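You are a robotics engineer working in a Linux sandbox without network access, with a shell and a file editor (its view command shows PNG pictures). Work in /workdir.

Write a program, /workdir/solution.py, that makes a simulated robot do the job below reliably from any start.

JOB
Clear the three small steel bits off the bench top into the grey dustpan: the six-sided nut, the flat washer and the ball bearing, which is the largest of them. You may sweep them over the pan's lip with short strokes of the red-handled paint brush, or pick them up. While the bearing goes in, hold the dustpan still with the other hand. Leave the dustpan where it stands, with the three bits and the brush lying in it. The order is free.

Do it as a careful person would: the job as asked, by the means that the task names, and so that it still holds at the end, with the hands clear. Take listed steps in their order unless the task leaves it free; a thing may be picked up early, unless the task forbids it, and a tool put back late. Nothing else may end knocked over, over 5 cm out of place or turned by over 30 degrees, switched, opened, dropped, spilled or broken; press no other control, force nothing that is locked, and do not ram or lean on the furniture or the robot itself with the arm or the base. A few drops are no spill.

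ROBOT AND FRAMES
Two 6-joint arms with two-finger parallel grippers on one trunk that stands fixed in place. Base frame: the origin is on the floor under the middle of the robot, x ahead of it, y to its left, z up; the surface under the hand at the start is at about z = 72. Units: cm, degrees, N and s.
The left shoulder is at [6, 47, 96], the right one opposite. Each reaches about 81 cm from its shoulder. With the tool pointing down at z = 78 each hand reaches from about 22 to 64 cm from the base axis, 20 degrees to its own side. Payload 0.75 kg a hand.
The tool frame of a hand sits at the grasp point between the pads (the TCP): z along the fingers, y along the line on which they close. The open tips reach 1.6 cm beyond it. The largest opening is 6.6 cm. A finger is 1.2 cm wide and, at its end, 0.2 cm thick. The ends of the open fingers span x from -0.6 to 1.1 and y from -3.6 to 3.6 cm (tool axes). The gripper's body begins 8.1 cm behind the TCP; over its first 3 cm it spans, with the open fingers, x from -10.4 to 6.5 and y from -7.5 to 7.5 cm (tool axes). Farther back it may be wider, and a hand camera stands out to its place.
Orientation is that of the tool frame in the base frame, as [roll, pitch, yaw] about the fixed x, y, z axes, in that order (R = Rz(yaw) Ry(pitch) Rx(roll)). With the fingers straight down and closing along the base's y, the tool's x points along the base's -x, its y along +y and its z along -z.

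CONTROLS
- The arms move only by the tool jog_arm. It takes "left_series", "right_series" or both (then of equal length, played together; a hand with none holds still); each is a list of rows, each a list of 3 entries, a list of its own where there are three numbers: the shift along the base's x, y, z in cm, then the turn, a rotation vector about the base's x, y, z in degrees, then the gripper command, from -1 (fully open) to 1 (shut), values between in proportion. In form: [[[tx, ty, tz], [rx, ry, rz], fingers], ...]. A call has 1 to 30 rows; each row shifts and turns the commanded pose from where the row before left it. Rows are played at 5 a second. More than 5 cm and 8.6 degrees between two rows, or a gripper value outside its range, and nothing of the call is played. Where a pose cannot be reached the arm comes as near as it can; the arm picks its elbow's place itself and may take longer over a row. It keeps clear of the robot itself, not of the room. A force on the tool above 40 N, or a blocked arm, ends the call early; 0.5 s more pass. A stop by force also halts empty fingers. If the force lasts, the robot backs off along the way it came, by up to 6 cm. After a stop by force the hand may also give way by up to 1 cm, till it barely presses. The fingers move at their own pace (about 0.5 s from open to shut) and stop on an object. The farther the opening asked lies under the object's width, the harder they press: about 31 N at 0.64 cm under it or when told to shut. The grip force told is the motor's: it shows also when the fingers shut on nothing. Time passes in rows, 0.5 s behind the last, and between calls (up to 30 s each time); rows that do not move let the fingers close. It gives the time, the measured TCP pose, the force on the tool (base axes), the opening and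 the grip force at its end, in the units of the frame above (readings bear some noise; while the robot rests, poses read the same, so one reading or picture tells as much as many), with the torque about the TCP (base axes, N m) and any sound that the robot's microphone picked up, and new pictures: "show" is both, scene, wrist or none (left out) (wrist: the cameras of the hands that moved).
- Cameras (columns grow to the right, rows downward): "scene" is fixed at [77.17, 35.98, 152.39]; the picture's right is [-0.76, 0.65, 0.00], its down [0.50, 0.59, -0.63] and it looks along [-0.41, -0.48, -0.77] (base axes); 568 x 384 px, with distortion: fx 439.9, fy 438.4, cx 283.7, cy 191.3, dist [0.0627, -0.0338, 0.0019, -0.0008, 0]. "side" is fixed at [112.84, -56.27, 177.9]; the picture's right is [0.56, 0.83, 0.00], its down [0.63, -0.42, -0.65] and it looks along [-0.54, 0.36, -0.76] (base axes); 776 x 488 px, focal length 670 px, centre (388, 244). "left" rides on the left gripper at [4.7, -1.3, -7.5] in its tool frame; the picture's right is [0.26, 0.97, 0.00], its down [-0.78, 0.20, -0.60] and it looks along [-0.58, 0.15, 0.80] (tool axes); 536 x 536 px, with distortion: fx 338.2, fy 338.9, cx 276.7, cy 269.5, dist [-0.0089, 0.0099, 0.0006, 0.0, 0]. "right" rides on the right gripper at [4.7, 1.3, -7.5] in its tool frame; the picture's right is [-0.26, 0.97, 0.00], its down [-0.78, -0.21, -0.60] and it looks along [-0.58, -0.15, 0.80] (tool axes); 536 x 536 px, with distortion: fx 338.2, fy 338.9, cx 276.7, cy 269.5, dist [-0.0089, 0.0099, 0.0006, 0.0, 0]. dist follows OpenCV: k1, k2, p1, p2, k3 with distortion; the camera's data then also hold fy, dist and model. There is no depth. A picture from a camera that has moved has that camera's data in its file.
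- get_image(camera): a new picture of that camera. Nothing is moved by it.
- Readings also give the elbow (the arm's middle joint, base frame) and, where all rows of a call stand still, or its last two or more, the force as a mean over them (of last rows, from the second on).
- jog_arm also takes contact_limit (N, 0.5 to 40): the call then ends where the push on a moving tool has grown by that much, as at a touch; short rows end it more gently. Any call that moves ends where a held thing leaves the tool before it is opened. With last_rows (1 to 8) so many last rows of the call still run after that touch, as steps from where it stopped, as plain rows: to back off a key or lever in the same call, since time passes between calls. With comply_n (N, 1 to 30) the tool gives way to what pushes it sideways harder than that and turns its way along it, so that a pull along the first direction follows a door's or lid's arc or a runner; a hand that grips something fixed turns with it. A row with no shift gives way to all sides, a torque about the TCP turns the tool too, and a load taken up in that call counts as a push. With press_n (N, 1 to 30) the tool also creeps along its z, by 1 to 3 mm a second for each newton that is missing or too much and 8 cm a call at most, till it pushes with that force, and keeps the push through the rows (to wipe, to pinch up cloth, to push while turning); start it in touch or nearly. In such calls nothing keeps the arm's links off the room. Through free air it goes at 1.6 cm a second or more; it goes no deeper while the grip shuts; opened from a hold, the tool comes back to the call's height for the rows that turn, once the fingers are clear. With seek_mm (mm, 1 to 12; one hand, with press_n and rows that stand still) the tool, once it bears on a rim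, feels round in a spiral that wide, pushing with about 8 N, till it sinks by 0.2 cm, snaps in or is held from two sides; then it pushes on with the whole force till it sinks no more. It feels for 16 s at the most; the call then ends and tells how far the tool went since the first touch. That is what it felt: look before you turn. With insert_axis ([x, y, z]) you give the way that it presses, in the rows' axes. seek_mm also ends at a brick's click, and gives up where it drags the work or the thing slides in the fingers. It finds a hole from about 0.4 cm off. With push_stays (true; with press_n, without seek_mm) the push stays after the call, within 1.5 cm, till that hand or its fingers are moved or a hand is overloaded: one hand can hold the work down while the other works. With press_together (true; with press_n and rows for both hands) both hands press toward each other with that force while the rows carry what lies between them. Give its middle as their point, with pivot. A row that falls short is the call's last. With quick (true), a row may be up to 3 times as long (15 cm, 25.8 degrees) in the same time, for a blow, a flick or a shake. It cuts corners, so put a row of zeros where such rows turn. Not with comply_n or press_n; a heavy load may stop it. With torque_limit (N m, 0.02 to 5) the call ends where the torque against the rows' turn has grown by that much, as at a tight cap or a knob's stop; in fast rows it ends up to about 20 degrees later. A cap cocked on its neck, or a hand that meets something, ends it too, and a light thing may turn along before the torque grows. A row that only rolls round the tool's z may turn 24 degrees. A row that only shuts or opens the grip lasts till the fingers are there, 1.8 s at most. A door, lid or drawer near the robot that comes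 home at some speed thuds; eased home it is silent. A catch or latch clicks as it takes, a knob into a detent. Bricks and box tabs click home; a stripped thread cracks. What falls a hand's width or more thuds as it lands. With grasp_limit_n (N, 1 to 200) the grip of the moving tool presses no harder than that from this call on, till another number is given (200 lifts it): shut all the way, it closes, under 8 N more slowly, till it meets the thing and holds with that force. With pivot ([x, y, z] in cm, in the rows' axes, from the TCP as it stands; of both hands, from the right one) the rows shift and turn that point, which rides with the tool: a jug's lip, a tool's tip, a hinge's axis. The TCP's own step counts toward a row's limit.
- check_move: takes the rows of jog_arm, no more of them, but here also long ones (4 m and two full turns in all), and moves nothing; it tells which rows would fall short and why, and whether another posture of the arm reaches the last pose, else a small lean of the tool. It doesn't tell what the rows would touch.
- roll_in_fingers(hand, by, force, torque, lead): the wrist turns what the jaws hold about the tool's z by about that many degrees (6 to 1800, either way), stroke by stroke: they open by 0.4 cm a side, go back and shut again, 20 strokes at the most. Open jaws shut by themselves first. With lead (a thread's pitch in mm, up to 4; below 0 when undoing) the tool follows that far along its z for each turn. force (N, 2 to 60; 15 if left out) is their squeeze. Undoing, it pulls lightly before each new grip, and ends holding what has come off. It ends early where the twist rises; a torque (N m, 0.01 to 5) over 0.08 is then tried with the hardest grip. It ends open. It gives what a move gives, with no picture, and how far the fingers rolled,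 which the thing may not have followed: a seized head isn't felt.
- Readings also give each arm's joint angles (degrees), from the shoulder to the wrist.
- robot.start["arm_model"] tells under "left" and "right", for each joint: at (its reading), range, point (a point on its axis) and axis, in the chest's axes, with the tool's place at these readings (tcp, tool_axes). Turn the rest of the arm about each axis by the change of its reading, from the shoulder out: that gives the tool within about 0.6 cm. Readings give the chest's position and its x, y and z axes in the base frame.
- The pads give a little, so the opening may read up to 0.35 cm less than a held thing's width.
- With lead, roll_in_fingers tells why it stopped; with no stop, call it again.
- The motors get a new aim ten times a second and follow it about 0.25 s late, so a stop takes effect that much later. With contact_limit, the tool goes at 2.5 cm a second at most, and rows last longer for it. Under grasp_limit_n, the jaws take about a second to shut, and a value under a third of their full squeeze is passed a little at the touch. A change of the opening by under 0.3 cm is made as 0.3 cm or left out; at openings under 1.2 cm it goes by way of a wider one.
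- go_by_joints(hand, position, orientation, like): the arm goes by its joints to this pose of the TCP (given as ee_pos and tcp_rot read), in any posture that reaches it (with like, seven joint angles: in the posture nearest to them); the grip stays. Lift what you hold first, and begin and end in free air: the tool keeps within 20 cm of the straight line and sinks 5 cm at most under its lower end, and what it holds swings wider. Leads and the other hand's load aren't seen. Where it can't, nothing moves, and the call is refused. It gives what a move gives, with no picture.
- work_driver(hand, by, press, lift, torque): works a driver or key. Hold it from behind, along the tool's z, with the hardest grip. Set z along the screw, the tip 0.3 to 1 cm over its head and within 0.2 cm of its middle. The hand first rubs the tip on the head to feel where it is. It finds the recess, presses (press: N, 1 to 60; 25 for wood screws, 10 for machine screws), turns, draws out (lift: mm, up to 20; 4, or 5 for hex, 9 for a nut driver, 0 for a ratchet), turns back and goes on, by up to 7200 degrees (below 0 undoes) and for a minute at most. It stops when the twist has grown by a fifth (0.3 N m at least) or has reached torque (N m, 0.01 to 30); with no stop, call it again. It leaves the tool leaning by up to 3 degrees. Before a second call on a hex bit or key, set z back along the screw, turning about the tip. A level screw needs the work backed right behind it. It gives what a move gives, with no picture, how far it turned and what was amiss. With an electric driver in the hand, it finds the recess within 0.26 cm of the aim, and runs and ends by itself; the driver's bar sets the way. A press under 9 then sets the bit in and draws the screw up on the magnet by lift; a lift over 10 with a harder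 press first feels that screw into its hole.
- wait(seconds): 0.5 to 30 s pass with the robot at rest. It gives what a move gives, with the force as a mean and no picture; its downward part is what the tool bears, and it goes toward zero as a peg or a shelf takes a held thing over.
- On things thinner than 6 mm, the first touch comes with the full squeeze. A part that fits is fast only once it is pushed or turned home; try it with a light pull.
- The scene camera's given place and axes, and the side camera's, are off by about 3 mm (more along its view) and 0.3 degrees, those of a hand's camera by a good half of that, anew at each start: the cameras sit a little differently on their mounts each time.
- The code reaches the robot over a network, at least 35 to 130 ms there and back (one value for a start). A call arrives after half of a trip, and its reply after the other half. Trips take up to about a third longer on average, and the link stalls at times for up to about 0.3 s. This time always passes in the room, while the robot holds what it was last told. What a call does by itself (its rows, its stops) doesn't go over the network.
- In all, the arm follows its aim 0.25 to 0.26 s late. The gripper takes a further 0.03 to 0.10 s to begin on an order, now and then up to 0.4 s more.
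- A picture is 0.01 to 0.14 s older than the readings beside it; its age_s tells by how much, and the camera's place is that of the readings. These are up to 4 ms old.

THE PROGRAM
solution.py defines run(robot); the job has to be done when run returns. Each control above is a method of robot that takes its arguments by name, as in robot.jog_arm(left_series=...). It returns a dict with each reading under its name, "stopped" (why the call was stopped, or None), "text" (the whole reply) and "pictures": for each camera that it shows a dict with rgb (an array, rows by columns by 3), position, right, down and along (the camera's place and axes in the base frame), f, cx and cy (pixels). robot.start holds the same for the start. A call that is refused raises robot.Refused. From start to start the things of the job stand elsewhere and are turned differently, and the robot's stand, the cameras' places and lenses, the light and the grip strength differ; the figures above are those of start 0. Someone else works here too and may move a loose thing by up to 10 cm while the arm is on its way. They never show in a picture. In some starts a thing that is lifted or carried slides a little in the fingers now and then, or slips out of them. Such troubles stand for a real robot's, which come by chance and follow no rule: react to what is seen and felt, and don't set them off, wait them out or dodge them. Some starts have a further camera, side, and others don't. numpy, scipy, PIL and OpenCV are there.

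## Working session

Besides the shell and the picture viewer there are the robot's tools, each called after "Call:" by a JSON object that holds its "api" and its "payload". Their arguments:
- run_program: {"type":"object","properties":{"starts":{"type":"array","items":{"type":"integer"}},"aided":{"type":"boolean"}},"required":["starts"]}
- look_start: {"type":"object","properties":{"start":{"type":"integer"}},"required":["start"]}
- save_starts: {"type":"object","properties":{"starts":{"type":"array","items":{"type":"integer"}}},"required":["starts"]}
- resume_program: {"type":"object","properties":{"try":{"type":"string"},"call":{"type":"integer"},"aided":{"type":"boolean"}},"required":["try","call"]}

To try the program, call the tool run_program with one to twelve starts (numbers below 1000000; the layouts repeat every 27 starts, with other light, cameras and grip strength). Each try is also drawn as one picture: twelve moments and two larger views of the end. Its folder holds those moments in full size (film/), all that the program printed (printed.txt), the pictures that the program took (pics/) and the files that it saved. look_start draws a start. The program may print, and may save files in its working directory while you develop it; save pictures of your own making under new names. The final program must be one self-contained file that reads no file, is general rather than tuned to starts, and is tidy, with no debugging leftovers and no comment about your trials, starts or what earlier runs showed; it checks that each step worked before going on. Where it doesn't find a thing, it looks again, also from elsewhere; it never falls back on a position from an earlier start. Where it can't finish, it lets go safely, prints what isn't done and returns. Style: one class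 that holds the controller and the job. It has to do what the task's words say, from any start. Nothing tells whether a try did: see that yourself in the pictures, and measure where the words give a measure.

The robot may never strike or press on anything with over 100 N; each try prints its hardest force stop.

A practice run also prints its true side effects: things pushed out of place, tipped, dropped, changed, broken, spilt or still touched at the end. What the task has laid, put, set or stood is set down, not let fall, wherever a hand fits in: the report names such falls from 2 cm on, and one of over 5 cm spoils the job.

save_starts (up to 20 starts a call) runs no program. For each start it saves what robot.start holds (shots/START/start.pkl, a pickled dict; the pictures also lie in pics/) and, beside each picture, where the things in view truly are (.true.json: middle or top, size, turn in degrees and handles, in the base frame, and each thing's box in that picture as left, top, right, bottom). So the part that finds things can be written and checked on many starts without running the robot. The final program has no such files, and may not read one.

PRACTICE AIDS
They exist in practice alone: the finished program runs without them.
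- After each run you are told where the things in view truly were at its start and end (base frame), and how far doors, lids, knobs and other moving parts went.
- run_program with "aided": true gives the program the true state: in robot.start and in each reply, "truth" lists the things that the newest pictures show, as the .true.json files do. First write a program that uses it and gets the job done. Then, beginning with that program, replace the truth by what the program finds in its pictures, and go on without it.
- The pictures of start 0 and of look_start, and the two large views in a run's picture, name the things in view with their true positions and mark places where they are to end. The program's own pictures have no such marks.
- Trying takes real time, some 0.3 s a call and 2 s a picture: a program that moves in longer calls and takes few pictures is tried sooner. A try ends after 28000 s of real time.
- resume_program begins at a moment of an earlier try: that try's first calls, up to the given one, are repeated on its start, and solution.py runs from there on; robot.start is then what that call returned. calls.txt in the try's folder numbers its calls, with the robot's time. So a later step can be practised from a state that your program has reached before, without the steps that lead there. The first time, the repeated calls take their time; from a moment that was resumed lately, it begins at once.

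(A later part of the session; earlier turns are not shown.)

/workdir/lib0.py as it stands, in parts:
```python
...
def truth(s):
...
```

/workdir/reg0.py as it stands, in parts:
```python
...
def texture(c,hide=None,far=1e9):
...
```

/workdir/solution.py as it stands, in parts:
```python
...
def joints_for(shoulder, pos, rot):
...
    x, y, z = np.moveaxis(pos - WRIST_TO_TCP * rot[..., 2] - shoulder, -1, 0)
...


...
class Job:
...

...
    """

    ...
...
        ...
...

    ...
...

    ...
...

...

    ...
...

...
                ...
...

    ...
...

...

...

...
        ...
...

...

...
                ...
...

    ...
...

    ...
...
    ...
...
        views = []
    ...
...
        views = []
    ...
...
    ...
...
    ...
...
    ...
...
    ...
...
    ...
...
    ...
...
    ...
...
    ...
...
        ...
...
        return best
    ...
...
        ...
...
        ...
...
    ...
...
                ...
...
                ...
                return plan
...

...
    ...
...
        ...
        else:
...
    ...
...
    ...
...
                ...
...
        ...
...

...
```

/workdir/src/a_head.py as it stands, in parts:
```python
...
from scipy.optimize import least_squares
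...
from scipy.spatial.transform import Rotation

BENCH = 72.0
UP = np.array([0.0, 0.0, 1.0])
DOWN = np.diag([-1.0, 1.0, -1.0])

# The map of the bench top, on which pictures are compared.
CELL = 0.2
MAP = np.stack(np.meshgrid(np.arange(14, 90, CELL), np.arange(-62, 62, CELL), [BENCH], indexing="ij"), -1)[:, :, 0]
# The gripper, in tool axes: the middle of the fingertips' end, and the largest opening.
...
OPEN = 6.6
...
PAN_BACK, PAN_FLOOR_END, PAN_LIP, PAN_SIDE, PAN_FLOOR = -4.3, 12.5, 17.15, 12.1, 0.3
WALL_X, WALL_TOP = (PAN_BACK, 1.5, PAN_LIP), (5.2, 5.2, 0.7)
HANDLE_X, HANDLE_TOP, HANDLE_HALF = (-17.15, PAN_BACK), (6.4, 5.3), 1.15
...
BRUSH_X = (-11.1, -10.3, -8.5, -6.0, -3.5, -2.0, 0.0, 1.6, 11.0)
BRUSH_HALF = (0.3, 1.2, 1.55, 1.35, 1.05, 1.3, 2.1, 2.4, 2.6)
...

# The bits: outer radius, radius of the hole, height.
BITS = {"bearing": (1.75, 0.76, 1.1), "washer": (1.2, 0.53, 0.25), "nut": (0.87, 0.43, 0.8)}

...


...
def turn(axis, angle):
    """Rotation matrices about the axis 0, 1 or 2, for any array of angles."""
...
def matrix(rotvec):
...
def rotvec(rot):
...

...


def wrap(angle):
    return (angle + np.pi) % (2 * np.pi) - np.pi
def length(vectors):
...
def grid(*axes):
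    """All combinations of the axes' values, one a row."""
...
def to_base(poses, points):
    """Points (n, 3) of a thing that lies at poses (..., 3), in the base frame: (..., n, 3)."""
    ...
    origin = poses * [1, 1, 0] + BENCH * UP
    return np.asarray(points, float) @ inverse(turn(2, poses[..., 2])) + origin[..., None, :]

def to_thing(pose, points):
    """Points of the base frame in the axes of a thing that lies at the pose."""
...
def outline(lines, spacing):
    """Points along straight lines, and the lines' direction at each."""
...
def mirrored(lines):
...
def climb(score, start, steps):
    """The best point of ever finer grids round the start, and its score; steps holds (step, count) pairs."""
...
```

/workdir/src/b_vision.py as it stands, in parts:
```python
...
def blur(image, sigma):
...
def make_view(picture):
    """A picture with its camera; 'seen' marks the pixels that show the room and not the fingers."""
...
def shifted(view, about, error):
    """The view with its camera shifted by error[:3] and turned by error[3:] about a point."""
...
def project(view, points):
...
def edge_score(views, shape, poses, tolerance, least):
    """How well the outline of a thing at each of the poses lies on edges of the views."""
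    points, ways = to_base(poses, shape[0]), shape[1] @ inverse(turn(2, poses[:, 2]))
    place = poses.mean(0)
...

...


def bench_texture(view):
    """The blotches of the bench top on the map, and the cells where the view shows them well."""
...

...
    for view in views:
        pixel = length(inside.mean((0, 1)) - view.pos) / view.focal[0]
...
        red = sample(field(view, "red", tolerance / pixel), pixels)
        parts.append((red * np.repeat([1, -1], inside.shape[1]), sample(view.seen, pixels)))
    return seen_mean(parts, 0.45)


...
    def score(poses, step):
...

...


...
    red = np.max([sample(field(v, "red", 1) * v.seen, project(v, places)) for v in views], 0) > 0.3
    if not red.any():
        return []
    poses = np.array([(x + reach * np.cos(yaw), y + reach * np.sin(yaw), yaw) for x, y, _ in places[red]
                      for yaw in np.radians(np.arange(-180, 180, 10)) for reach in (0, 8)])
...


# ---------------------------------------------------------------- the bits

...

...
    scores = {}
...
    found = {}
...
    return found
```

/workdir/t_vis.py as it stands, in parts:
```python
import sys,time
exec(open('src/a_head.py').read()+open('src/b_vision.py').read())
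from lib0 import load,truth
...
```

```bash
cd /workdir && ls src
python3 - <<'E'
s=open('src/a_head.py').read()
s=s.replace("from scipy.spatial.transform import Rotation","from scipy.spatial import cKDTree\nfrom scipy.spatial.transform import Rotation")
s=s.replace("TIP = np.array([0.33, 0.0, 1.6])","TIP = np.array([0.36, 0.0, 1.6])")
s=s.replace("BRUSH_RED_END, BRUSH_THICK = 1.6, 1.7","BRUSH_NECK, BRUSH_RED_END, BRUSH_THICK = -3.5, 1.6, 1.7")
s=s.replace('''"nut": (0.87, 0.43, 0.8)}
''','''"nut": (0.87, 0.43, 0.8)}

# The things that go into the dustpan, in their order, and how wide they are between the fingers.
WIDTHS = {"washer": 2.4, "nut": 1.7, "bearing": 3.5, "brush": 2.1}
''')
s=s.replace('''def wrap(angle):''','''def inverse(rot):
    return np.swapaxes(rot, -1, -2)


def wrap(angle):''')
s=s.replace("np.swapaxes(turn(2, poses[..., 2]), -1, -2)","inverse(turn(2, poses[..., 2]))")
open('src/a_head.py','w').write(s)

s=open('src/b_vision.py').read()
s=s.replace("np.swapaxes(turn(2, poses[:, 2]), 1, 2)","inverse(turn(2, poses[:, 2]))")
a=s.index('def brush_score');b=s.index('# ---------------------------------------------------------------- the bits')
s=s[:a]+'''def brush_score(views, poses, level, tolerance):
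    """How well the views show red just inside the handle's outline and none outside it, for each pose."""
    inside, parts = to_base(poses, brush_band(1.5 * tolerance) + level * UP), []
    for view in views:
        pixel = length(inside.mean((0, 1)) - view.pos) / view.focal[0]
        outside = to_base(poses, brush_band(-2.2 * tolerance - 2.5 * pixel) + level * UP)
        pixels = project(view, np.concatenate([inside, outside], 1))
        red = sample(field(view, "red", tolerance / pixel), pixels)
        parts.append((red * np.repeat([1, -1], inside.shape[1]), sample(view.seen, pixels)))
    return seen_mean(parts, 0.45)


def fit_brush(views, pose, level):
    """The pose of the brush next to a rough one, at a level above the bench, and its match (0 to 1)."""
    def score(poses, step):
        return brush_score(views, poses, level, max(step, 0.18))

    return climb(score, pose, [((0.4, 0.4, 0.06), 4), ((0.15, 0.15, 0.025), 3), ((0.05, 0.05, 0.008), 3)])


def find_brush(views):
    """The likeliest poses of the brush with their matches, the best first."""
    places = MAP[::4, ::4] + BRUSH_THICK / 2 * UP
    red = np.max([sample(field(v, "red", 1) * v.seen, project(v, places)) for v in views], 0) > 0.3
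    if not red.any():
        return []
    poses = np.array([(x + reach * np.cos(yaw), y + reach * np.sin(yaw), yaw) for x, y, _ in places[red]
                      for yaw in np.radians(np.arange(-180, 180, 10)) for reach in (0, 8)])
    values = np.concatenate([brush_score(views, part, 0, 0.4) for part in np.array_split(poses, len(poses) // 4000 + 1)])
    return sorted((fit_brush(views, pose, 0) for pose, _ in peaks(poses, values, 4, 4)), key=lambda fit: -fit[1])


'''+s[b:]
s+='''

def find_bits(views, places):
    """For each bit, its likeliest poses on a grid of places with their matches, the best first."""
    middle = places.mean((0, 1))
    weights = np.array([pixels_for(view, middle, 1) for view in views]) ** 0.5
    scores = {}
    for name in BITS:
        parts = [ring_scores(view, name, places) for view in views]
        total = sum(weight * score * seen for weight, (score, seen) in zip(weights, parts))
        count = sum(weight * seen for weight, (_, seen) in zip(weights, parts))
        scores[name] = total / np.maximum(count, min(weights.sum(), 1.5 * weights.mean()))
    reach = np.ones((2 * int(0.7 / length(places[1, 0] - places[0, 0])) + 1,) * 2)
    best = cv2.dilate(np.max(list(scores.values()), 0), reach)
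    found = {}
    for name, score in scores.items():
        tops = (score >= best) & (score > 0.25)
        found[name] = peaks(places[tops] * [1, 1, 0], score[tops], 4, 2)
    return found
'''
s=s.replace('''def bench_texture(view):''','''def hide_balls(view, balls):
    for ball in balls:
        depth = (ball[:3] - view.pos) @ view.axes[2]
        if depth > 2 * ball[3]:
            column, row = project(view, ball[:3])
            cv2.circle(view.seen, (int(column), int(row)), int(ball[3] * view.focal[0] / depth) + 2, 0, -1)


def bench_texture(view):''')
open('src/b_vision.py','w').write(s)
E
cat > src/c_arm.py <<'E'


# ---------------------------------------------------------------- the arms

UPPER_ARM, FOREARM, WRIST_TO_TCP = 30.6, 30.0, 20.0

# For waist, shoulder, elbow and the three wrist joints: their range, and half of what they stick by.
JOINT_LOW = np.radians([-170, -80, 6, -170, 5, -174])
JOINT_HIGH = np.radians([170, 81, 160, 170, 125, 174])
JOINT_PLAY = np.radians([0.17, 0.65, 0.45, 0.25, 0.38, 0.25])


def joints_for(shoulder, pos, rot):
    """The joint angles for poses; toward a pose out of reach the arm is stretched."""
    x, y, z = np.moveaxis(pos - WRIST_TO_TCP * rot[..., 2] - shoulder, -1, 0)
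    cosine = (x * x + y * y + z * z - UPPER_ARM ** 2 - FOREARM ** 2) / (2 * UPPER_ARM * FOREARM)
    waist, bend = np.arctan2(y, x), np.arccos(np.clip(cosine, -1, 1))
    lean = np.arctan2(np.hypot(x, y), z) - np.arctan2(FOREARM * np.sin(bend), UPPER_ARM + FOREARM * np.cos(bend))
    m = inverse(turn(2, waist) @ turn(1, lean + bend)) @ rot
    wrist = (np.arctan2(m[..., 1, 2], m[..., 0, 2]), np.arccos(np.clip(m[..., 2, 2], -1, 1)),
             np.arctan2(m[..., 2, 1], -m[..., 2, 0]))
    return np.stack([waist, lean, bend, *wrist], -1)


def chain(shoulder, joints):
    """The elbow, the wrist, the TCP and the tool's rotation at the joint angles."""
    q = np.moveaxis(joints, -1, 0)
    upper = turn(2, q[0]) @ turn(1, q[1])
    fore = upper @ turn(1, q[2])
    rot = fore @ turn(2, q[3]) @ turn(1, q[4]) @ turn(2, q[5])
    elbow = shoulder + UPPER_ARM * upper[..., 2]
    wrist = elbow + FOREARM * fore[..., 2]
    return elbow, wrist, wrist + WRIST_TO_TCP * rot[..., 2], rot


def posture_cost(joints):
    """How awkward postures are; infinite for those that leave no room to correct the pose."""
    _, lean, bend, swivel, pitch, roll = np.moveaxis(np.degrees(joints), -1, 0)
    cost = (np.maximum(lean - 62, 0) / 6) ** 2 + (np.maximum(45 - bend, 0) / 12) ** 2 + (roll / 130) ** 2
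    fits = (lean < 79) & (bend > 18) & (bend < 150) & (pitch > 18) & (pitch < 118)
    return np.where(fits & (np.abs(swivel) < 75) & (np.abs(roll) < 163), cost, np.inf)


def raised(pos, rot, height):
    """The place from which the tool comes down to a pose along its own axis."""
    return pos + height * rot[:, 2] / rot[2, 2]


# ---------------------------------------------------------------- shapes and grasps

# Balls (x, y, z, radius) in tool axes that fill the gripper's body: rail, camera, housing and wrist.
BODY = np.array([(x, y, -9.6, 2.0) for x in (-1.4, 1.4) for y in (-6, -2, 2, 6)]
                + [(4.5, y, -8.8, 2.3) for y in (-1.3, 1.3)] + [(-8.6, y, -12.4, 2.3) for y in (-2, 2)]
                + [(-4.5, 0, -13, 3.0), (0, 0, -14.5, 4.0), (0, 0, -WRIST_TO_TCP, 4.5)])
FINGER_FACE = np.array([TIP + (across * (0.47 + 0.2 * back), 0, -back)
                        for back in np.arange(0, 2.5, 0.04) for across in np.linspace(-1, 1, 9)])
ROBOT_FRONT = grid([17.6], np.arange(-60, 60), np.arange(78, 84.5))
TILTS = np.radians(np.arange(-40, 41, 5))


def gripper_balls(opening):
    fingers = [(TIP[0] + x, side * (opening / 2 + 0.22 * back), TIP[2] - back, 0.15 + 0.22 * back)
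               for back in (0.3, 1.2, 2.4, 4.0, 6.2) for x in (-0.35, 0.35) for side in (-1, 1)]
    return np.vstack([fingers, BODY])


def hull(name):
    """Points on the outside of a thing, in its own axes."""
    if name == "pan":
        rim = [(PAN_BACK, 0, WALL_TOP[0])] + [(x, PAN_SIDE, top) for x, top in zip(WALL_X, WALL_TOP)]
        lines = [np.multiply(pair, (1, 1, share)) for pair in zip(rim, rim[1:]) for share in np.arange(1.03, 0, -0.16)]
        lines += [[(x, y, top - under) for x, top in zip(HANDLE_X, HANDLE_TOP)]
                  for y in (0.4, HANDLE_HALF) for under in (0, 1.7)]
    elif name == "brush":
        rim = [(x, half) for x, half in zip(BRUSH_X, BRUSH_HALF)] + [(BRUSH_X[-1], 0)]
        lines = [[(*a, z), (*b, z)] for a, b in zip(rim, rim[1:]) for z in (0.2, BRUSH_THICK)]
    else:
        outer, _, height = BITS[name]
        angles = np.linspace(0, 2 * np.pi, 12, endpoint=False)
        return np.array([(outer * np.cos(a), outer * np.sin(a), z) for a in angles for z in (0.1, height)])
    return outline(mirrored(lines), 0.6)[0]


def grasps_at(points, yaws, depth, costs=0):
    """Tool poses in a thing's axes with the fingertips down at the points and the pads' lowest depth over them."""
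    index, yaw, tilt = grid(range(len(points)), yaws, TILTS).T
    rot = turn(2, yaw) @ turn(1, tilt) @ DOWN
    face = FINGER_FACE @ inverse(rot)
    lowest = face[..., 2].min(1)
    used = face[..., 2:] < lowest[:, None, None] + depth
    middle = (face * used).sum(1) / used.sum(1)
    pos = np.asarray(points, float)[index.astype(int)] - np.c_[middle[:, :2], lowest]
    # Leaning is awkward, and more so toward the camera, which then sees the bench at a flat angle.
    cost = (np.degrees(tilt) / 13) ** 2 + 9 * np.maximum(-rot[:, 2, 0], 0)
    return SimpleNamespace(pos=pos, rot=rot, cost=cost + np.broadcast_to(costs, len(points))[index.astype(int)])


def grasps_for(name):
    if name == "pan":
        handle = [(x, 0, np.interp(x, HANDLE_X, HANDLE_TOP) - 2.7) for x in (-14.5, -12, -9.5)]
        wall = [(x, y, max(np.interp(x, WALL_X, WALL_TOP) - 2.3, 1.2))
                for x in (-1.5, 1, 3.5, 6, 8.5) for y in (-PAN_SIDE, PAN_SIDE)]
        return grasps_at(handle + wall, (0, np.pi), 2.2, [0] * len(handle) + [6] * len(wall))
    if name == "brush":
        return grasps_at([(BRUSH_NECK, 0, 0)], (0, np.pi), BRUSH_THICK)
    return grasps_at([(0, 0, 0)], (0,), 0.8 * BITS[name][2])


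def gaps(pos, rot, balls, obstacles):
    """For each pose of the tool, how far the balls that ride with it stay from the obstacles and the bench."""
    centres = pos[:, None] + balls[:, :3] @ inverse(rot)
    free = obstacles.query(centres, distance_upper_bound=7.5)[0] - balls[:, 3]
    headroom = np.where(balls[:, 3] >= BODY[:, 3].min(), centres[..., 2] - balls[:, 3] - BENCH - 1.2, np.inf)
    return np.minimum(np.minimum(free, headroom).min(1), 3.0)


def crowding(gap):
    return np.where(gap > 0.3, (np.maximum(2.2 - gap, 0) / 0.6) ** 2, np.inf)


def floor_margin(points):
    """How far points, in the dustpan's axes, lie inside its walls and behind its lip."""
    x, y = points[..., 0], points[..., 1]
    return np.minimum(np.minimum(x - PAN_BACK, PAN_FLOOR_END + 0.5 - x), PAN_SIDE - np.abs(y))
E
cat > src/d_job.py <<'E'


# ---------------------------------------------------------------- the job

HOVER = 11.5
SURE = {"pan": 0.3, "brush": 0.6, "bearing": 0.42, "washer": 0.42, "nut": 0.42}


class Job:
    """Picks the things up one by one and sets them down in the dustpan.

    Everything is measured in the frame of the scene camera. A hand's camera finds its own place in
    that frame from the blotches of the bench top, which tells how far the arm's readings are off.
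    A step that doesn't work raises RuntimeError; the hands then let go, and the thing is tried anew.
    """

    def __init__(self, robot):
        self.robot = robot
        self.hands = [self.make_hand(name) for name in ("left", "right")]
        self.hands[0].other, self.hands[1].other = self.hands[::-1]
        self.fixed = {name: np.zeros(6) for name in robot.start["pictures"] if name not in ("left", "right")}
        self.textures = np.zeros((2,) + MAP.shape[:2], np.float32)
        self.flat = np.zeros(MAP.shape[:2], bool)
        self.pan = None
        self.places = dict.fromkeys(WIDTHS)
        self.misses = {name: [] for name in WIDTHS}
        self.failed = []

    def make_hand(self, name):
        start = self.robot.start
        hand = SimpleNamespace(
            name=name, shoulder=np.add(start["chest position"], start["arm_model"][name]["point"][1]),
            shift=np.zeros(3), twist=np.zeros(3), sag=np.zeros(6), opening=OPEN, holds=None, parked=False, target=None)
        self.read(hand, start)
        hand.aim = hand.joints
        hand.mount = mount_offset(make_view(start["pictures"][name]), hand.pos, hand.rot)[0]
        return hand

    # ------------------------------------------------------------ moving

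    def read(self, hand, reply):
        hand.pos = np.array(reply[hand.name + "_ee_pos"], float)
        hand.rot = Rotation.from_euler("xyz", reply[hand.name + "_tcp_rot"], degrees=True).as_matrix()
        hand.joints = joints_for(hand.shoulder, hand.pos, hand.rot)
        hand.width = reply[hand.name + "_width"]

    def waist(self, hand, pos):
        way = pos - hand.shoulder
        return turn(2, np.arctan2(way[..., 1], way[..., 0]))

    def skew(self, hand, pos):
        """The turn from the tool as it is read to the true one; it goes round with the waist."""
        return self.waist(hand, pos) @ matrix(hand.twist) @ inverse(self.waist(hand, pos))

    def pose_at(self, hand, joints):
        """The true pose of the tool at the joint angles."""
        pos, rot = chain(hand.shoulder, joints)[2:]
        return pos + hand.shift, self.skew(hand, pos) @ rot

    def pose(self, hand):
        return self.pose_at(hand, hand.joints)

    def joints_to(self, hand, pos, rot):
        """The joint angles that are read when the tool is truly at the pose."""
        return joints_for(hand.shoulder, pos - hand.shift, inverse(self.skew(hand, pos - hand.shift)) @ rot)

    def jog(self, hand, aims):
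        """Plays the aims, given as joint angles, and checks that the arm got through with what it holds."""
        pos, rot = chain(hand.shoulder, np.array([hand.aim, *aims]))[2:]
        rows = []
        for shift, spin in zip(np.diff(pos, axis=0), np.degrees(rotvec(rot[1:] @ inverse(rot[:-1])))):
            count = int(max(length(shift) / 4.9, length(spin) / 8.4)) + 1
            rows += [[list(shift / count), list(spin / count), 1 - 2 * hand.opening / OPEN]] * count
        for first in range(0, len(rows), 30):
            reply = self.robot.jog_arm(**{hand.name + "_series": rows[first:first + 30]})
            for each in self.hands:
                self.read(each, reply)
            hand.aim = aims[-1]
            if reply["stopped"] or "out of reach" in reply["text"]:
                hand.aim = hand.joints
                raise RuntimeError(f"the {hand.name} hand was stopped: {reply['stopped'] or 'out of reach'}")
        if hand.holds in WIDTHS and not self.feels(hand, hand.holds):
            raise RuntimeError(f"the {hand.holds} slipped out of the fingers")

    def feels(self, hand, name):
        return abs(hand.width - WIDTHS[name]) < 0.65

    def follow(self, hand, path, free=True):
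        """Moves along joint angles. Each joint is aimed beyond its goal by what it sags and sticks."""
        start, at, lag = hand.joints, hand.joints, hand.joints - hand.aim
        way, aims = np.zeros(6), []
        for joints in path:
            moves = np.abs(joints - at) > np.radians(0.05)
            way = np.where(moves, np.sign(joints - at), way)
            at = np.where(moves, joints, at)
            aims.append(np.clip(at - np.where(way, hand.sag - way * JOINT_PLAY, lag), JOINT_LOW, JOINT_HIGH))
        hand.parked = False
        self.jog(hand, aims + aims[-1:])
        if free:
            lag = hand.joints - hand.aim
            moved = (np.abs(hand.joints - start) > np.radians(0.05)) & (way != 0)
            hand.sag = np.where(moved, lag + way * JOINT_PLAY, np.clip(hand.sag, lag - JOINT_PLAY, lag + JOINT_PLAY))

    def line(self, hand, start, end, step):
        """Joint angles along the straight way between two poses."""
        spin = rotvec(end[1] @ start[1].T)
        count = int(max(length(end[0] - start[0]) / step, length(spin) / 0.1)) + 1
        shares = np.arange(1, count + 1)[:, None] / count
        return self.joints_to(hand, start[0] + shares * (end[0] - start[0]), matrix(shares * spin) @ start[1])

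    def arc(self, hand, start, end, step):
        """Joint angles that change evenly between two postures."""
        pos, rot = chain(hand.shoulder, np.linspace(start, end, 9))[2:]
        way, spin = length(np.diff(pos, axis=0)).max(), length(rotvec(rot[1:] @ inverse(rot[:-1]))).max()
        return np.linspace(start, end, int(8 * max(way / step, spin / 0.035 / step)) + 2)[1:]

    def glide(self, hand, pos, rot, within=0.15):
        """Goes straight to a pose and corrects till it is there."""
        for _ in range(4):
            self.follow(hand, self.line(hand, self.pose(hand), (pos, rot), 1.6))
            now = self.pose(hand)
            miss = max(length(now[0] - pos), 8 * length(rotvec(now[1] @ rot.T)))
            if miss < within:
                break
        if miss > within + 1:
            raise RuntimeError(f"the {hand.name} hand doesn't get to its place")

    def travel(self, hand, pos, rot, heights=(HOVER, 16, 22), load=np.zeros((0, 3)), room=1.5):
        """Goes over a pose, at the lowest of the heights at which the hand and its load pass everything."""
        now, obstacles = self.pose(hand), self.obstacles(hand, hand.holds)
        balls = np.vstack([gripper_balls(max(hand.width, hand.opening)), np.c_[load, np.zeros(len(load))]])
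        clear = (now[0] + now[1] @ TIP)[2] - BENCH
        for height in heights:
            top = raised(*now, max(height - clear, 0)), now[1]
            way = self.arc(hand, self.joints_to(hand, *top), self.joints_to(hand, raised(pos, rot, height), rot),
                           2.2 if hand.holds else 3.6)
            between = np.linspace(way[0], way[-1], 40)
            if gaps(*self.pose_at(hand, between), balls, obstacles).min() > room:
                break
        if height - clear > 0.3:
            self.glide(hand, *top, within=0.6)
        self.follow(hand, way)
        return height

    def touch(self, hand, pos, rot):
        """Steps down to a pose till the hand rests on something; gives the height of that above the pose."""
        self.glide(hand, pos + 0.9 * UP, rot)
        height = self.pose(hand)[0][2] - pos[2]
        for goal in np.arange(0.6, -1.9, -0.2):
            self.follow(hand, [self.joints_to(hand, pos + goal * UP, rot)], free=False)
            before, height = height, self.pose(hand)[0][2] - pos[2]
            if height - goal > 0.28 and before - height < 0.09:
                return height
        raise RuntimeError(f"the {hand.name} hand feels nothing under it")

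    def fingers(self, hand, opening):
        hand.opening = min(opening, OPEN)
        self.jog(hand, [hand.aim])

    def rise(self, hand, height=HOVER):
        pos, rot = self.pose(hand)
        missing = BENCH + height - (pos + rot @ TIP)[2]
        if missing > 0.5:
            self.glide(hand, raised(pos, rot, missing), rot, within=1.0)

    def park(self, hand):
        if not hand.parked:
            self.travel(hand, np.array([33, 0.8 * hand.shoulder[1], BENCH]), DOWN, (HOVER,))
            self.glide(hand, np.array([33, 0.8 * hand.shoulder[1], BENCH + 24]), DOWN, within=3.0)
            hand.parked = True

    # ------------------------------------------------------------ seeing

    def arm_balls(self, hand):
        (pos, rot), balls = self.pose(hand), gripper_balls(hand.width)
        elbow, wrist = chain(hand.shoulder, hand.joints)[:2]
        links = np.vstack([np.linspace(hand.shoulder, elbow, 8), np.linspace(elbow, wrist, 8)])
        return np.vstack([np.c_[pos + balls[:, :3] @ rot.T, balls[:, 3]], np.c_[links, np.full(len(links), 4.0)]])

    def known(self):
        return self.textures[0] / np.maximum(self.textures[1], 1), np.minimum(self.textures[1], 1)

    def learn_bench(self, view):
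        """Adds a view to the bench's texture. Where it agrees with the others, the top is bare and flat."""
        (texture, good), (other, other_good) = bench_texture(view), self.known()
        self.flat |= (blur(texture * other, 6) > 0.2) & (good * other_good > 0)
        self.textures += [texture, good]

    def picture(self, camera):
        return self.robot.get_image(camera=camera)["pictures"][camera]

    def look_fixed(self, camera, picture=None):
        view = make_view(picture or self.picture(camera))
        for hand in self.hands:
            hide_balls(view, self.arm_balls(hand))
        about = MAP.mean((0, 1))
        if camera != "scene" and not self.fixed[camera].any():
            error = register(view, about, self.known(), self.fixed[camera])
            self.fixed[camera] = self.fixed[camera] if error is None else error
        return shifted(view, about, self.fixed[camera])

    def look(self, hand, picture=None):
        """A view of the hand's camera. From high enough it also tells how far the hand's readings are off."""
        view = make_view(picture or self.picture(hand.name))
        view.pos += hand.rot @ hand.mount
        hide_fingers(view, hand.pos, hand.rot, hand.width)
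        hide_balls(view, self.arm_balls(hand.other))
        error = np.r_[hand.shift, self.waist(hand, hand.pos) @ hand.twist]
        found = register(view, hand.pos, self.known(), error) if hand.pos[2] > BENCH + 9 else None
        if found is not None:
            error = found
            hand.shift, hand.twist = error[:3].copy(), error[3:] @ self.waist(hand, hand.pos)
        return shifted(view, hand.pos, error)

    def survey(self, pictures=None):
        """Views of all cameras, the scene camera's first."""
        views = []
        for camera in sorted(self.fixed):
            views.append(self.look_fixed(camera, pictures and pictures[camera]))
            self.learn_bench(views[-1])
        for hand in self.hands:
            views.append(self.look(hand, pictures and pictures[hand.name]))
            self.learn_bench(views[-1])
        return views

    def tour(self):
        """Views of the bench from close by, each hand over its own half."""
        views = []
        for hand in self.hands:
            for x, y, yaw in ((36, 36, 40), (44, 30, 0), (42, 14, -10), (34, 10, -60), (36, 14, -130), (36, 34, -150)):
                side = np.sign(hand.shoulder[1])
                self.travel(hand, np.array([x, side * y, BENCH]), turn(2, side * np.radians(yaw)) @ DOWN, (22,))
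                views.append(self.look(hand))
            self.park(hand)
        return views

    def search(self, views):
        """Looks for the dustpan and for every thing whose place isn't known."""
        pose, match = find_pan(views) if self.pan is None else self.refit_pan(views)
        if match > SURE["pan"]:
            self.pan = pose
        places = np.stack(np.meshgrid(np.arange(16, 78, 0.1), np.arange(-50, 62, 0.1), [BENCH], indexing="ij"), -1)
        found = {**find_bits(views, places[:, :, 0]), "brush": find_brush(views)}
        for name, fits in found.items():
            fresh = [pose for pose, _ in fits if all(length(pose[:2] - miss[:2]) > 1.5 for miss in self.misses[name][-3:])
                     and min(length(pose[:2] - hand.shoulder[:2]) for hand in self.hands) < 76]
            if self.places[name] is None and fresh:
                self.places[name] = fresh[0]

    def refit_pan(self, views):
        pose, match = fit_pan(views, self.pan)
        return (pose, match) if match > SURE["pan"] + 0.08 else find_pan(views)

    def spot(self, name, view, near, radius):
        """The thing's pose in a close view, within a radius of where it should be; None if it isn't there."""
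        level = self.level(near)
        if name == "brush":
            fits = find_brush([view]) if radius > 5 else [(near, 1)]
            fits = [fit_brush([view], pose, self.level(pose)) for pose, _ in fits[:1]]
        else:
            steps = np.arange(-radius - 3, radius + 3, 0.06)
            places = np.stack(np.meshgrid(near[0] + steps, near[1] + steps, [BENCH + level], indexing="ij"), -1)
            fits = find_bits([view], places[:, :, 0])[name]
        fits = [pose for pose, match in fits if match > SURE[name] and length(pose[:2] - near[:2]) < radius]
        return fits[0] if fits else None

    # ------------------------------------------------------------ planning

    def in_pan_axes(self, poses, points=((0, 0, 0),)):
        return to_thing(self.pan, to_base(poses, points))

    def level(self, poses):
        """The height above the bench of what things at the poses lie on."""
        x, y, _ = np.moveaxis(self.in_pan_axes(poses)[..., 0, :], -1, 0)
        return np.interp(x, (PAN_FLOOR_END, PAN_LIP), (PAN_FLOOR, 0)) * (x > PAN_BACK) * (np.abs(y) < PAN_SIDE)

    def lies_in_pan(self, name):
        pose = self.places[name]
        if pose is None:
            return False
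        points = self.in_pan_axes(pose, hull(name))
        behind_lip = points - [PAN_LIP - PAN_FLOOR_END - 1.5, 0, 0] * (points[:, :1] > PAN_FLOOR_END - 1)
        return floor_margin(behind_lip if name == "brush" else points).min() > -0.6

    def obstacles(self, hand, but):
        """All that a hand has to keep clear of, but for the thing that it is after."""
        points = [ROBOT_FRONT] + [to_base(self.pan, hull("pan"))] * (self.pan is not None)
        points += [to_base(pose, hull(name)) for name, pose in self.places.items() if name != but and pose is not None]
        if hand.other.holds:
            ways = np.delete(grid(*[(-1, 0, 1)] * 3), 13, 0)
            points += [ball[:3] + (ball[3] + 2) * ways / length(ways)[:, None] for ball in self.arm_balls(hand.other)]
        return cKDTree(np.vstack(points))

    def tool_poses(self, poses, pos, rot, level):
        """The tool's poses in the base frame for things at poses (n) and grasps (g) in their axes."""
        return to_base(poses, pos) + np.multiply.outer(level, UP)[..., None, :], turn(2, poses[..., 2:]) @ rot

    def rate(self, hand, name, poses, grasps, opening):
        """What it costs to have a thing at each of the poses in each of the grasps."""
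        pos, rot = self.tool_poses(poses, grasps.pos, grasps.rot, 0 * poses[:, 0] if name == "pan" else self.level(poses))
        cost = posture_cost(self.joints_to(hand, pos, rot))
        for owner, (tried_pos, tried_rot) in self.failed:
            if owner is hand:
                apart = (length(pos - tried_pos) / 4) ** 2 + ((rot - tried_rot) ** 2).sum((-1, -2)) / 0.4
                cost += 5 * np.exp(-apart)
        fits = np.isfinite(cost)
        cost[fits] += crowding(gaps(pos[fits], rot[fits], gripper_balls(opening), self.obstacles(hand, name)))
        return cost

    def pick_poses(self, name):
        """The poses in which a thing can be taken where it lies: a bit from any side."""
        pose = self.places[name]
        return pose[None] if name == "brush" else grid(pose[:1], pose[1:2], np.radians(np.arange(0, 360, 10)))

    def pan_poses(self, hand, name):
        """Poses for a thing in the dustpan, and their costs. The bits gather in a corner to leave the brush room."""
        if name == "brush":
            local = grid(np.arange(-1, 8.5), np.arange(-3, 3.5), np.radians(np.arange(0, 360, 7.5)))
            cost = np.zeros(len(local))
        else:
            local = grid(np.arange(-1.5, 11, 1.2), np.arange(-9.6, 10, 1.2), np.radians(np.arange(0, 360, 20)))
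            corners = grid((PAN_BACK, PAN_FLOOR_END), (-PAN_SIDE, PAN_SIDE), (0,))
            placed = [self.places[bit][:2] for bit in BITS if bit != name and self.lies_in_pan(bit)]
            near = np.mean(placed, 0) if placed else hand.shoulder[:2]
            corner = corners[length(to_base(self.pan, corners)[:, :2] - near).argmin()]
            cost = (np.maximum((corner[:2] - local[:, :2]) @ (np.sign(corner[:2]) * (0.82, 0.57)) - 5, 0) / 2) ** 2
        poses = to_base(self.pan, local * [1, 1, 0]) * [1, 1, 0] + np.outer(local[:, 2] + self.pan[2], UP)
        cost = cost + crowding(floor_margin(self.in_pan_axes(poses, hull(name))).min(1))
        return self.uncrowded(hand, name, poses, cost)

    def bench_poses(self, hand, name):
        """Poses on the bare bench between the hands, where one hand can leave a thing for the other."""
        poses = grid(np.arange(26, 56, 2), np.arange(-20, 21, 2), np.radians(np.arange(0, 360, 20)))
        points = to_base(poses, hull(name))
        cells = np.round((points[..., :2] - MAP[0, 0, :2]) / CELL).astype(int)
        flat = cv2.morphologyEx(self.flat.astype(np.uint8), cv2.MORPH_CLOSE, np.ones((15, 15)))
        bare = cv2.erode(flat, np.ones((11, 11)))[cells[..., 0], cells[..., 1]].all(1)
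        x, y, _ = np.moveaxis(to_thing(self.pan, points), -1, 0)
        on_pan = ((x > HANDLE_X[0] - 3) & (np.abs(y) < 5) | (x > PAN_BACK) & (np.abs(y) < PAN_SIDE)) & (x < PAN_LIP + 2)
        return self.uncrowded(hand, name, poses, np.where(bare & ~on_pan.any(1), 0, np.inf))

    def uncrowded(self, hand, name, poses, cost):
        poses, cost = poses[cost < 25], cost[cost < 25]
        gap = self.obstacles(hand, name).query(to_base(poses, hull(name)), distance_upper_bound=3)[0].min(1)
        cost = cost + crowding(gap + 0.4)
        return poses[cost < 25], cost[cost < 25]

    def plan(self, name):
        """The hand and grasp for a thing, and the poses to put it down in: in the pan, or else on the way there."""
        grasps, poses = grasps_for(name), self.pick_poses(name)
        hands = [hand for hand in self.hands if not hand.holds]
        wide, plans, picks, puts = WIDTHS[name] + 2.2, [], [], []

        def offer(hand, pick, goals, put, extra):
            total = pick.min(0) + put.min(0, initial=np.inf)
            best = total.argmin()
            plans.append(SimpleNamespace(
                cost=total[best] + extra, hand=hand, yaw=poses[pick[:, best].argmin(), 2], direct=not extra,
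                pos=grasps.pos[best], rot=grasps.rot[best], goals=goals))

        for hand in hands:
            picks.append(self.rate(hand, name, poses, grasps, wide) + grasps.cost)
        for hand, pick in zip(hands, picks):
            goals, cost = self.pan_poses(hand, name)
            puts.append(self.rate(hand, name, goals, grasps, wide - 1) + cost[:, None])
            offer(hand, pick, (goals, cost), puts[-1], 0)
        if min(plan.cost for plan in plans) > 22:
            goals, cost = self.bench_poses(hands[0], name)
            stops = [self.rate(hand, name, goals, grasps, wide) for hand in hands]
            onward = cost + np.min([(stop + grasps.cost + put.min(0, initial=np.inf)).min(1)
                                    for stop, put in zip(stops, puts)], 0)
            for hand, pick, stop in zip(hands, picks, stops):
                offer(hand, pick, (goals, onward), stop + onward[:, None], 10)
        best = min(plans, key=lambda plan: plan.cost)
        if not np.isfinite(best.cost):
            raise RuntimeError(f"no hand can take the {name} to the dustpan")
        return best

    def grasp_pose(self, plan, pose):
        pos, rot = self.tool_poses(pose, plan.pos[None], plan.rot[None], self.level(pose))
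        return pos[0], rot[0]

    def pick_pose(self, name, plan):
        pose = self.places[name]
        return self.grasp_pose(plan, pose if name == "brush" else np.r_[pose[:2], plan.yaw])

    def choose_goal(self, name, plan):
        """The best of the plan's poses for the thing as it is held, with little turning of the wrist."""
        hand, (poses, cost) = plan.hand, plan.goals
        grasp = SimpleNamespace(pos=plan.pos[None], rot=plan.rot[None])
        roll = self.joints_to(hand, *self.tool_poses(poses, grasp.pos, grasp.rot, self.level(poses)))[:, 0, 5]
        cost = cost + self.rate(hand, name, poses, grasp, WIDTHS[name] + 1.2)[:, 0] + 0.5 * np.abs(roll - hand.joints[5])
        if not np.isfinite(cost).any():
            raise RuntimeError(f"there is no room to put the {name} down")
        return poses[cost.argmin()]

    def choose_hold(self, hand):
        grasps = grasps_for("pan")
        cost = self.rate(hand, "pan", self.pan[None], grasps, OPEN - 0.6)[0] + grasps.cost
        if not np.isfinite(cost).any():
            raise RuntimeError(f"the {hand.name} hand can't reach the dustpan")
        return grasps.pos[cost.argmin()], grasps.rot[cost.argmin()]

    # ------------------------------------------------------------ the steps

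    def sight(self, name, plan):
        """Brings the hand over a thing and sees it there. Gives the plan, or None if the thing lies in the pan."""
        for _ in range(4):
            hand, before = plan.hand, self.places[name]
            if not hand.other.holds:
                self.park(hand.other)
            hand.target, hand.opening = self.pick_pose(name, plan), WIDTHS[name] + 2.2
            self.travel(hand, *hand.target)
            self.places[name] = self.spot(name, self.look(hand), before, 13)
            if self.places[name] is None:
                self.misses[name].append(before)
                raise RuntimeError(f"the {name} isn't where it was seen")
            if self.lies_in_pan(name):
                return None
            plan = self.plan(name)
            pos, rot = self.pick_pose(name, plan)
            if plan.hand is hand and length(pos - hand.target[0]) < 3.5 and length(rotvec(rot @ hand.target[1].T)) < 0.6:
                return plan
        raise RuntimeError(f"the {name} doesn't stay in its place")

    def aim_at(self, name, plan):
        """Looks at a thing from close by, and gives the grasp's pose where it lies now."""
        pose = self.spot(name, self.look(plan.hand), self.places[name], 2)
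        if pose is None:
            raise RuntimeError(f"the {name} isn't under the hand any more")
        self.places[name] = pose
        return self.pick_pose(name, plan)

    def pick(self, name, plan):
        hand = plan.hand
        pos, rot = hand.target = self.pick_pose(name, plan)
        self.glide(hand, raised(pos, rot, 8), rot, within=1.0)
        self.glide(hand, pos + 2.8 * UP, rot, within=0.3)
        pos, rot = self.aim_at(name, plan)
        for _ in range(3):
            hand.shift[2] -= self.touch(hand, pos, rot)
            pos, rot = self.aim_at(name, plan)
            along, across, _ = (pos - self.pose(hand)[0]) @ rot
            if abs(along) < (0.8 if name == "brush" else 0.22) and abs(across) < 0.6:
                break
            self.rise(hand, 1.8)
        else:
            raise RuntimeError(f"the fingers don't get round the {name}")
        self.fingers(hand, 0)
        if not self.feels(hand, name):
            raise RuntimeError(f"the fingers missed the {name}")
        hand.holds = name

    def regrasped(self, plan):
        """Measures how the brush lies between the fingers now."""
        pos, rot = self.pose(plan.hand)
        frame = rot @ plan.rot.T
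        origin = pos - frame @ plan.pos
        level = origin[2] - BENCH
        pose, match = fit_brush([self.look(plan.hand)], [*origin[:2], np.arctan2(frame[1, 0], frame[0, 0])], level)
        if match > SURE["brush"]:
            pos, rot = self.pose(plan.hand)
            plan.pos = np.r_[to_thing(pose, pos)[:2], plan.pos[2]]

    def set_down(self, name, plan):
        hand = plan.hand
        goal = self.choose_goal(name, plan)
        hand.target = self.grasp_pose(plan, goal)
        load = (hull(name) - plan.pos) @ plan.rot
        self.travel(hand, *hand.target, np.arange(3, 11), load, 2.2 if name == "brush" else 1.4)
        if name == "brush":
            self.regrasped(plan)
        pos, rot = self.grasp_pose(plan, goal)
        self.glide(hand, pos + 3 * UP, rot, within=0.4)
        self.touch(hand, pos, rot)
        hand.holds = None
        self.places[name] = goal
        self.fingers(hand, hand.width + 1.4)
        self.rise(hand)
        self.places[name] = self.spot(name, self.look(hand), goal, 6)

    def hold_pan(self, hand):
        self.park(hand.other)
        pos, rot = self.choose_hold(hand)
        hand.opening = OPEN - 0.6
        hand.target = to_base(self.pan, pos[None])[0], turn(2, self.pan[2]) @ rot
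        self.travel(hand, *hand.target)
        pose, match = fit_pan([self.look(hand)], self.pan)
        if match < SURE["pan"]:
            pose = self.pan
        self.glide(hand, to_base(pose, pos[None])[0], turn(2, pose[2]) @ rot)
        self.fingers(hand, 0)
        hand.holds = "pan"

    def let_go(self, hand):
        """Sets down what the hand holds, opens it and lifts it clear."""
        name, hand.holds = hand.holds, None
        if name in WIDTHS:
            pos, rot = self.pose(hand)
            self.places[name] = np.r_[(pos + rot @ TIP)[:2], self.places[name][2]]
            if self.feels(hand, name):
                self.touch(hand, pos + (BENCH + 0.3 - (pos + rot @ TIP)[2]) * UP, rot)
        if hand.opening == 0:
            self.fingers(hand, hand.width + 2.4)
        self.rise(hand)

    def put_away(self, name):
        plan = self.plan(name)
        if name == "bearing" and plan.direct and not plan.hand.other.holds:
            self.hold_pan(plan.hand.other)
            plan = self.plan(name)
        plan = self.sight(name, plan)
        if plan is not None:
            self.pick(name, plan)
            self.set_down(name, plan)

    def run(self):
        views = self.survey(self.robot.start["pictures"])
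        for hand in self.hands:
            self.park(hand)
        self.search(views + self.survey())
        setbacks = dict.fromkeys(WIDTHS, 0)
        while True:
            todo = [name for name in WIDTHS if not self.lies_in_pan(name) and setbacks[name] < 4]
            if not todo:
                break
            name = todo[0]
            try:
                if self.places[name] is None:
                    for hand in self.hands:
                        self.park(hand)
                    self.search(self.survey() + (self.tour() if setbacks[name] > 1 else []))
                if self.places[name] is None:
                    raise RuntimeError(f"the {name} isn't in sight")
                self.put_away(name)
                setbacks[name] += 0.5
            except (RuntimeError, self.robot.Refused) as setback:
                print(setback)
                setbacks[name] += 1
                self.failed += [(hand, hand.target) for hand in self.hands if hand.target and not hand.parked]
            for hand in sorted(self.hands, key=lambda hand: hand.holds == "pan"):
                self.let_go(hand)
        for hand in self.hands:
            self.park(hand)
        left = [name for name in WIDTHS if not self.lies_in_pan(name)]
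        print("Not in the dustpan: " + ", ".join(left) if left else "The bits and the brush lie in the dustpan.")


def run(robot):
    Job(robot).run()
E
cat > build.sh <<'E'
#!/bin/sh
cd /workdir
cat src/a_head.py src/b_vision.py src/c_arm.py src/d_job.py > solution.py
[ "$1" = dev ] && cat src/z_dev.py >> solution.py
python3 -m py_compile solution.py && wc -l solution.py
E
chmod +x build.sh; ./build.sh
cat > t_plan.py <<'E'
import sys,time
exec(''.join(open('src/'+f).read() for f in ('a_head.py','b_vision.py','c_arm.py','d_job.py')))
from lib0 import load,truth
np.set_printoptions(precision=1,suppress=True,linewidth=200)
N={'bearing':'spare bearing','washer':'washer','nut':'nut','brush':'paint brush'}
def tp(t): return np.array([*t['centre'][:2],np.radians(t['yaw'])])
def tilt(r): return int(round(np.degrees(np.arcsin(r[2,0]))))
def setup(s,vision=False):
    st=load(s);T=truth(s);J=Job(SimpleNamespace(start=st))
    if vision: J.survey(st['pictures'])
    for h in J.hands: h.shift=np.zeros(3);h.twist=np.zeros(3)
    J.pan=tp(T['dustpan'])
    for n in N: J.places[n]=tp(T[N[n]])
    return J
def sim(J):
    o=''
    for n in WIDTHS:
        for k in range(3):
            try:
                p=J.plan(n)
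                if n=='bearing' and p.direct:
                    h=p.hand.other;pos,rot=J.choose_hold(h);h.joints=J.joints_to(h,to_base(J.pan,pos[None])[0],turn(2,J.pan[2])@rot);h.holds='pan';h.width=2
                    o+=f' hold{pos[:2]}t{tilt(rot)}a{np.degrees(h.joints[1]):.0f}'
                    p=J.plan(n)
                p.hand.joints=J.joints_to(p.hand,*J.pick_pose(n,p));a=np.degrees(p.hand.joints[1])
                g=J.choose_goal(n,p);J.places[n]=g;b=np.degrees(J.joints_to(p.hand,*J.grasp_pose(p,g))[1])
                loc=J.in_pan_axes(g)[0,:2] if p.direct else g[:2]
                o+=f" |{n[:2]} {p.hand.name[0]} c{p.cost:.0f} t{tilt(p.rot)} a{a:.0f},{b:.0f} {loc}{'' if p.direct else 'RELAY'}"+(f'{np.degrees(wrap(g[2]-J.pan[2])):.0f}' if n=='brush' else '')
                for h in J.hands:h.holds=None
                if p.direct:break
            except RuntimeError as e:
                o+=' |FAIL '+str(e)
                for h in J.hands:h.holds=None
                break
    return o
if __name__=='__main__':
    for s in (eval(sys.argv[1])):
        t0=time.time();J=setup(s,True);print(s,sim(J),f'{time.time()-t0:.0f}s',flush=True)
E
(python3 t_plan.py "range(0,14)" > o1.txt 2>&1 & python3 t_plan.py "range(14,27)" > o2.txt 2>&1; wait); cat o1.txt o2.txt
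```

```text
a_head.py
b_vision.py
c_arm.py
1132 solution.py
0  |wa l c17 t35 a73,71 [10.5 -4.8] |nu l c11 t20 a65,74 [10.5 -8.4] hold[ 0.6 12.1]t0a57 |be l c19 t20 a63,74 [10.5 -8.4] |br r c3 t0 a65,70 [ 4. -0.]60 6s
1  |wa l c2 t10 a54,57 [2.1 8.4] |nu l c1 t10 a40,55 [-1.5  6. ] hold[-9.1  0. ]t0a60 |be l c14 t15 a47,62 [5.7 6. ] |br r c15 t10 a70,72 [ 4. -1.]60 6s
2  |wa l c12 t-20 a53,71 [2.1 7.2] |nu l c16 t30 a61,76 [-0.3  4.8] hold[-9.1  0. ]t0a54 |be l c19 t20 a63,72 [2.1 7.2] |br r c7 t10 a67,71 [ 4. -1.]60 3s
3  |wa l c4 t10 a67,63 [2.1 8.4] |nu l c1 t10 a44,60 [-1.5  6. ] hold[-11.6   0. ]t0a59 |be l c11 t5 a35,54 [2.1 8.4] |br r c11 t20 a71,67 [ 4. -1.]60 6s
4  |wa l c6 t-5 a60,72 [2.1 8.4] |nu l c9 t5 a51,71 [-1.5  7.2] hold[-9.1  0. ]t0a49 |be l c16 t10 a45,68 [2.1 8.4] |br r c4 t5 a63,65 [ 4. -1.]60 5s
5  |wa l c1 t0 a67,54 [9.3 7.2] |nu l c2 t0 a58,57 [10.5  3.6] hold[-9.1  0. ]t0a47 |be l c8 t0 a34,54 [9.3 7.2] |FAIL no hand can take the brush to the dustpan 6s
6  |wa l c7 t15 a63,68 [2.1 7.2] |nu l c9 t5 a41,70 [-1.5  7.2] hold[-14.1   0. ]t0a66 |be l c18 t25 a55,70 [3.3 3.6] |br r c42 t25 a71,44 [ 34. -20.]RELAY168 |br r c26 t30 a62,77 [ 4. -1.]60 3s
7  |wa l c3 t0 a64,69 [2.1 8.4] |nu l c6 t-5 a63,72 [-1.5  6. ] hold[-9.1  0. ]t0a53 |be l c15 t10 a41,62 [2.1 8.4] |br r c4 t-5 a54,68 [ 4. -1.]60 5s
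8  |wa l c2 t0 a55,66 [-0.3  6. ] |nu l c5 t10 a55,68 [2.1 8.4] hold[  0.5 -12.1]t35a76 |be l c9 t0 a44,66 [-0.3  6. ] |FAIL no hand can take the brush to the dustpan 4s
9  |wa l c0 t0 a51,59 [ 9.3 -7.2] |nu l c2 t0 a43,62 [10.5 -3.6] hold[ 0.6 12.1]t0a58 |be l c7 t10 a44,65 [ 4.5 -8.4] |br r c9 t-5 a53,66 [ 5. -0.]-120 6s
10  |wa l c3 t5 a43,66 [-0.3  6. ] |nu l c7 t5 a42,70 [0.9 9.6] hold[-15.   0.]t20a69 |be l c11 t0 a34,70 [-0.3  6. ] |br r c28 t15 a68,51 [ 32. -10.]RELAY-87 |br l c14 t20 a64,73 [ 5. -0.]-90 4s
11  |wa l c1 t-5 a65,58 [ 9.3 -6. ] |nu l c5 t15 a66,59 [10.5 -2.4] hold[ 8.9 12.1]t10a66 |be l c5 t0 a38,64 [ 5.7 -8.4] |br r c42 t40 a77,61 [ 36. -16.]RELAY-49 |br r c14 t-25 a50,72 [5. 1.]-120 5s
12  |wa l c5 t15 a67,64 [ 9.3 -7.2] |nu l c4 t10 a49,69 [10.5 -3.6] hold[ 8.1 12.1]t0a68 |be l c11 t10 a37,69 [ 9.3 -7.2] |br r c10 t25 a50,71 [5. 1.]-120 3s
13  |wa l c4 t5 a55,70 [-0.3  6. ] |nu l c7 t10 a43,66 [3.3 8.4] hold[-14.9   0. ]t15a69 |be l c12 t-5 a36,71 [-0.3  6. ] |FAIL no hand can take the brush to the dustpan 3s
14  |wa l c0 t0 a53,52 [ 9.3 -7.2] |nu l c1 t0 a46,56 [10.5 -3.6] hold[ 0.6 12.1]t0a58 |be l c6 t15 a40,59 [ 4.5 -8.4] |br r c8 t0 a48,66 [ 5. -0.]-120 9s
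15  |wa l c2 t0 a49,65 [2.1 8.4] |nu l c2 t5 a45,67 [-1.5  6. ] hold[-9.1  0. ]t0a53 |be l c15 t10 a52,61 [2.1 8.4] |br r c2 t0 a54,62 [ 4. -0.]60 6s
16  |wa l c0 t0 a50,64 [ 9.3 -7.2] |nu l c2 t0 a38,65 [10.5 -3.6] |FAIL the right hand can't reach the dustpan |br r c21 t0 a65,62 [32. -6.]RELAY88 |br l c10 t15 a63,72 [ 5. -0.]90 4s
17  |wa l c4 t5 a65,67 [-0.3  6. ] |nu l c4 t0 a39,64 [3.3 8.4] hold[-14.1   0. ]t0a65 |be l c8 t0 a38,63 [3.3 8.4] |br r c14 t20 a42,76 [ 4. -1.]60 5s
18  |wa l c5 t10 a53,68 [-0.3 -6. ] |nu l c11 t20 a63,73 [ 2.1 -8.4] hold[  0.6 -12.1]t0a56 |be l c41 t25 a47,79 [0.9 4.8] |br r c5 t0 a50,60 [ 8. -0.]90 5s
19  |wa l c1 t0 a60,68 [ 9.3 -8.4] |nu l c5 t20 a40,63 [10.5 -4.8] hold[ 0.6 12.1]t0a58 |be l c9 t10 a38,70 [ 5.7 -6. ] |br r c8 t0 a44,62 [5. 0.]-120 6s
20  |wa l c0 t0 a51,59 [9.3 7.2] |nu l c2 t0 a42,61 [10.5  2.4] hold[-9.1  0. ]t0a47 |be l c8 t0 a37,59 [9.3 7.2] |br r c3 t0 a46,60 [4. 0.]-60 7s
21  |wa l c0 t0 a53,56 [ 9.3 -7.2] |nu l c2 t0 a47,61 [ 9.3 -3.6] hold[ 0.6 12.1]t0a53 |be l c6 t15 a42,63 [ 4.5 -8.4] |br r c5 t-5 a50,69 [4. 0.]60 10s
22  |wa l c6 t10 a56,69 [-0.3 -6. ] |nu l c11 t20 a62,74 [ 2.1 -8.4] hold[  0.6 -12.1]t0a56 |be l c36 t20 a57,77 [-0.3  4.8] |br r c5 t0 a54,61 [8. 0.]90 5s
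23  |wa l c0 t0 a51,51 [9.3 7.2] |nu l c2 t0 a40,53 [10.5  3.6] hold[-11.6   0. ]t0a62 |be l c6 t0 a36,58 [ 9.3 -0. ] |br r c18 t25 a73,71 [ 4. -0.]-67 5s
24  |wa l c0 t0 a58,62 [ 9.3 -7.2] |nu l c3 t-5 a44,65 [ 9.3 -3.6] hold[-9.  0.]t20a68 |be l c11 t20 a48,52 [ 9.3 -7.2] |br r c2 t0 a46,54 [ 5. -0.]-120 9s
25  |wa l c5 t-5 a61,69 [2.1 8.4] |nu l c9 t20 a63,71 [0.9 4.8] hold[-9.1  0. ]t0a48 |be l c15 t10 a53,66 [2.1 8.4] |br r c3 t0 a53,63 [4. 0.]60 5s
26  |wa l c2 t0 a45,62 [-0.3  4.8] |nu l c2 t5 a37,64 [2.1 8.4] hold[  0.6 -12.1]t10a68 |be l c6 t0 a36,64 [2.1 8.4] |br r c27 t25 a72,49 [28. -8.]RELAY-60 |br l c9 t-5 a67,73 [ 4. -0.]60 6s
```

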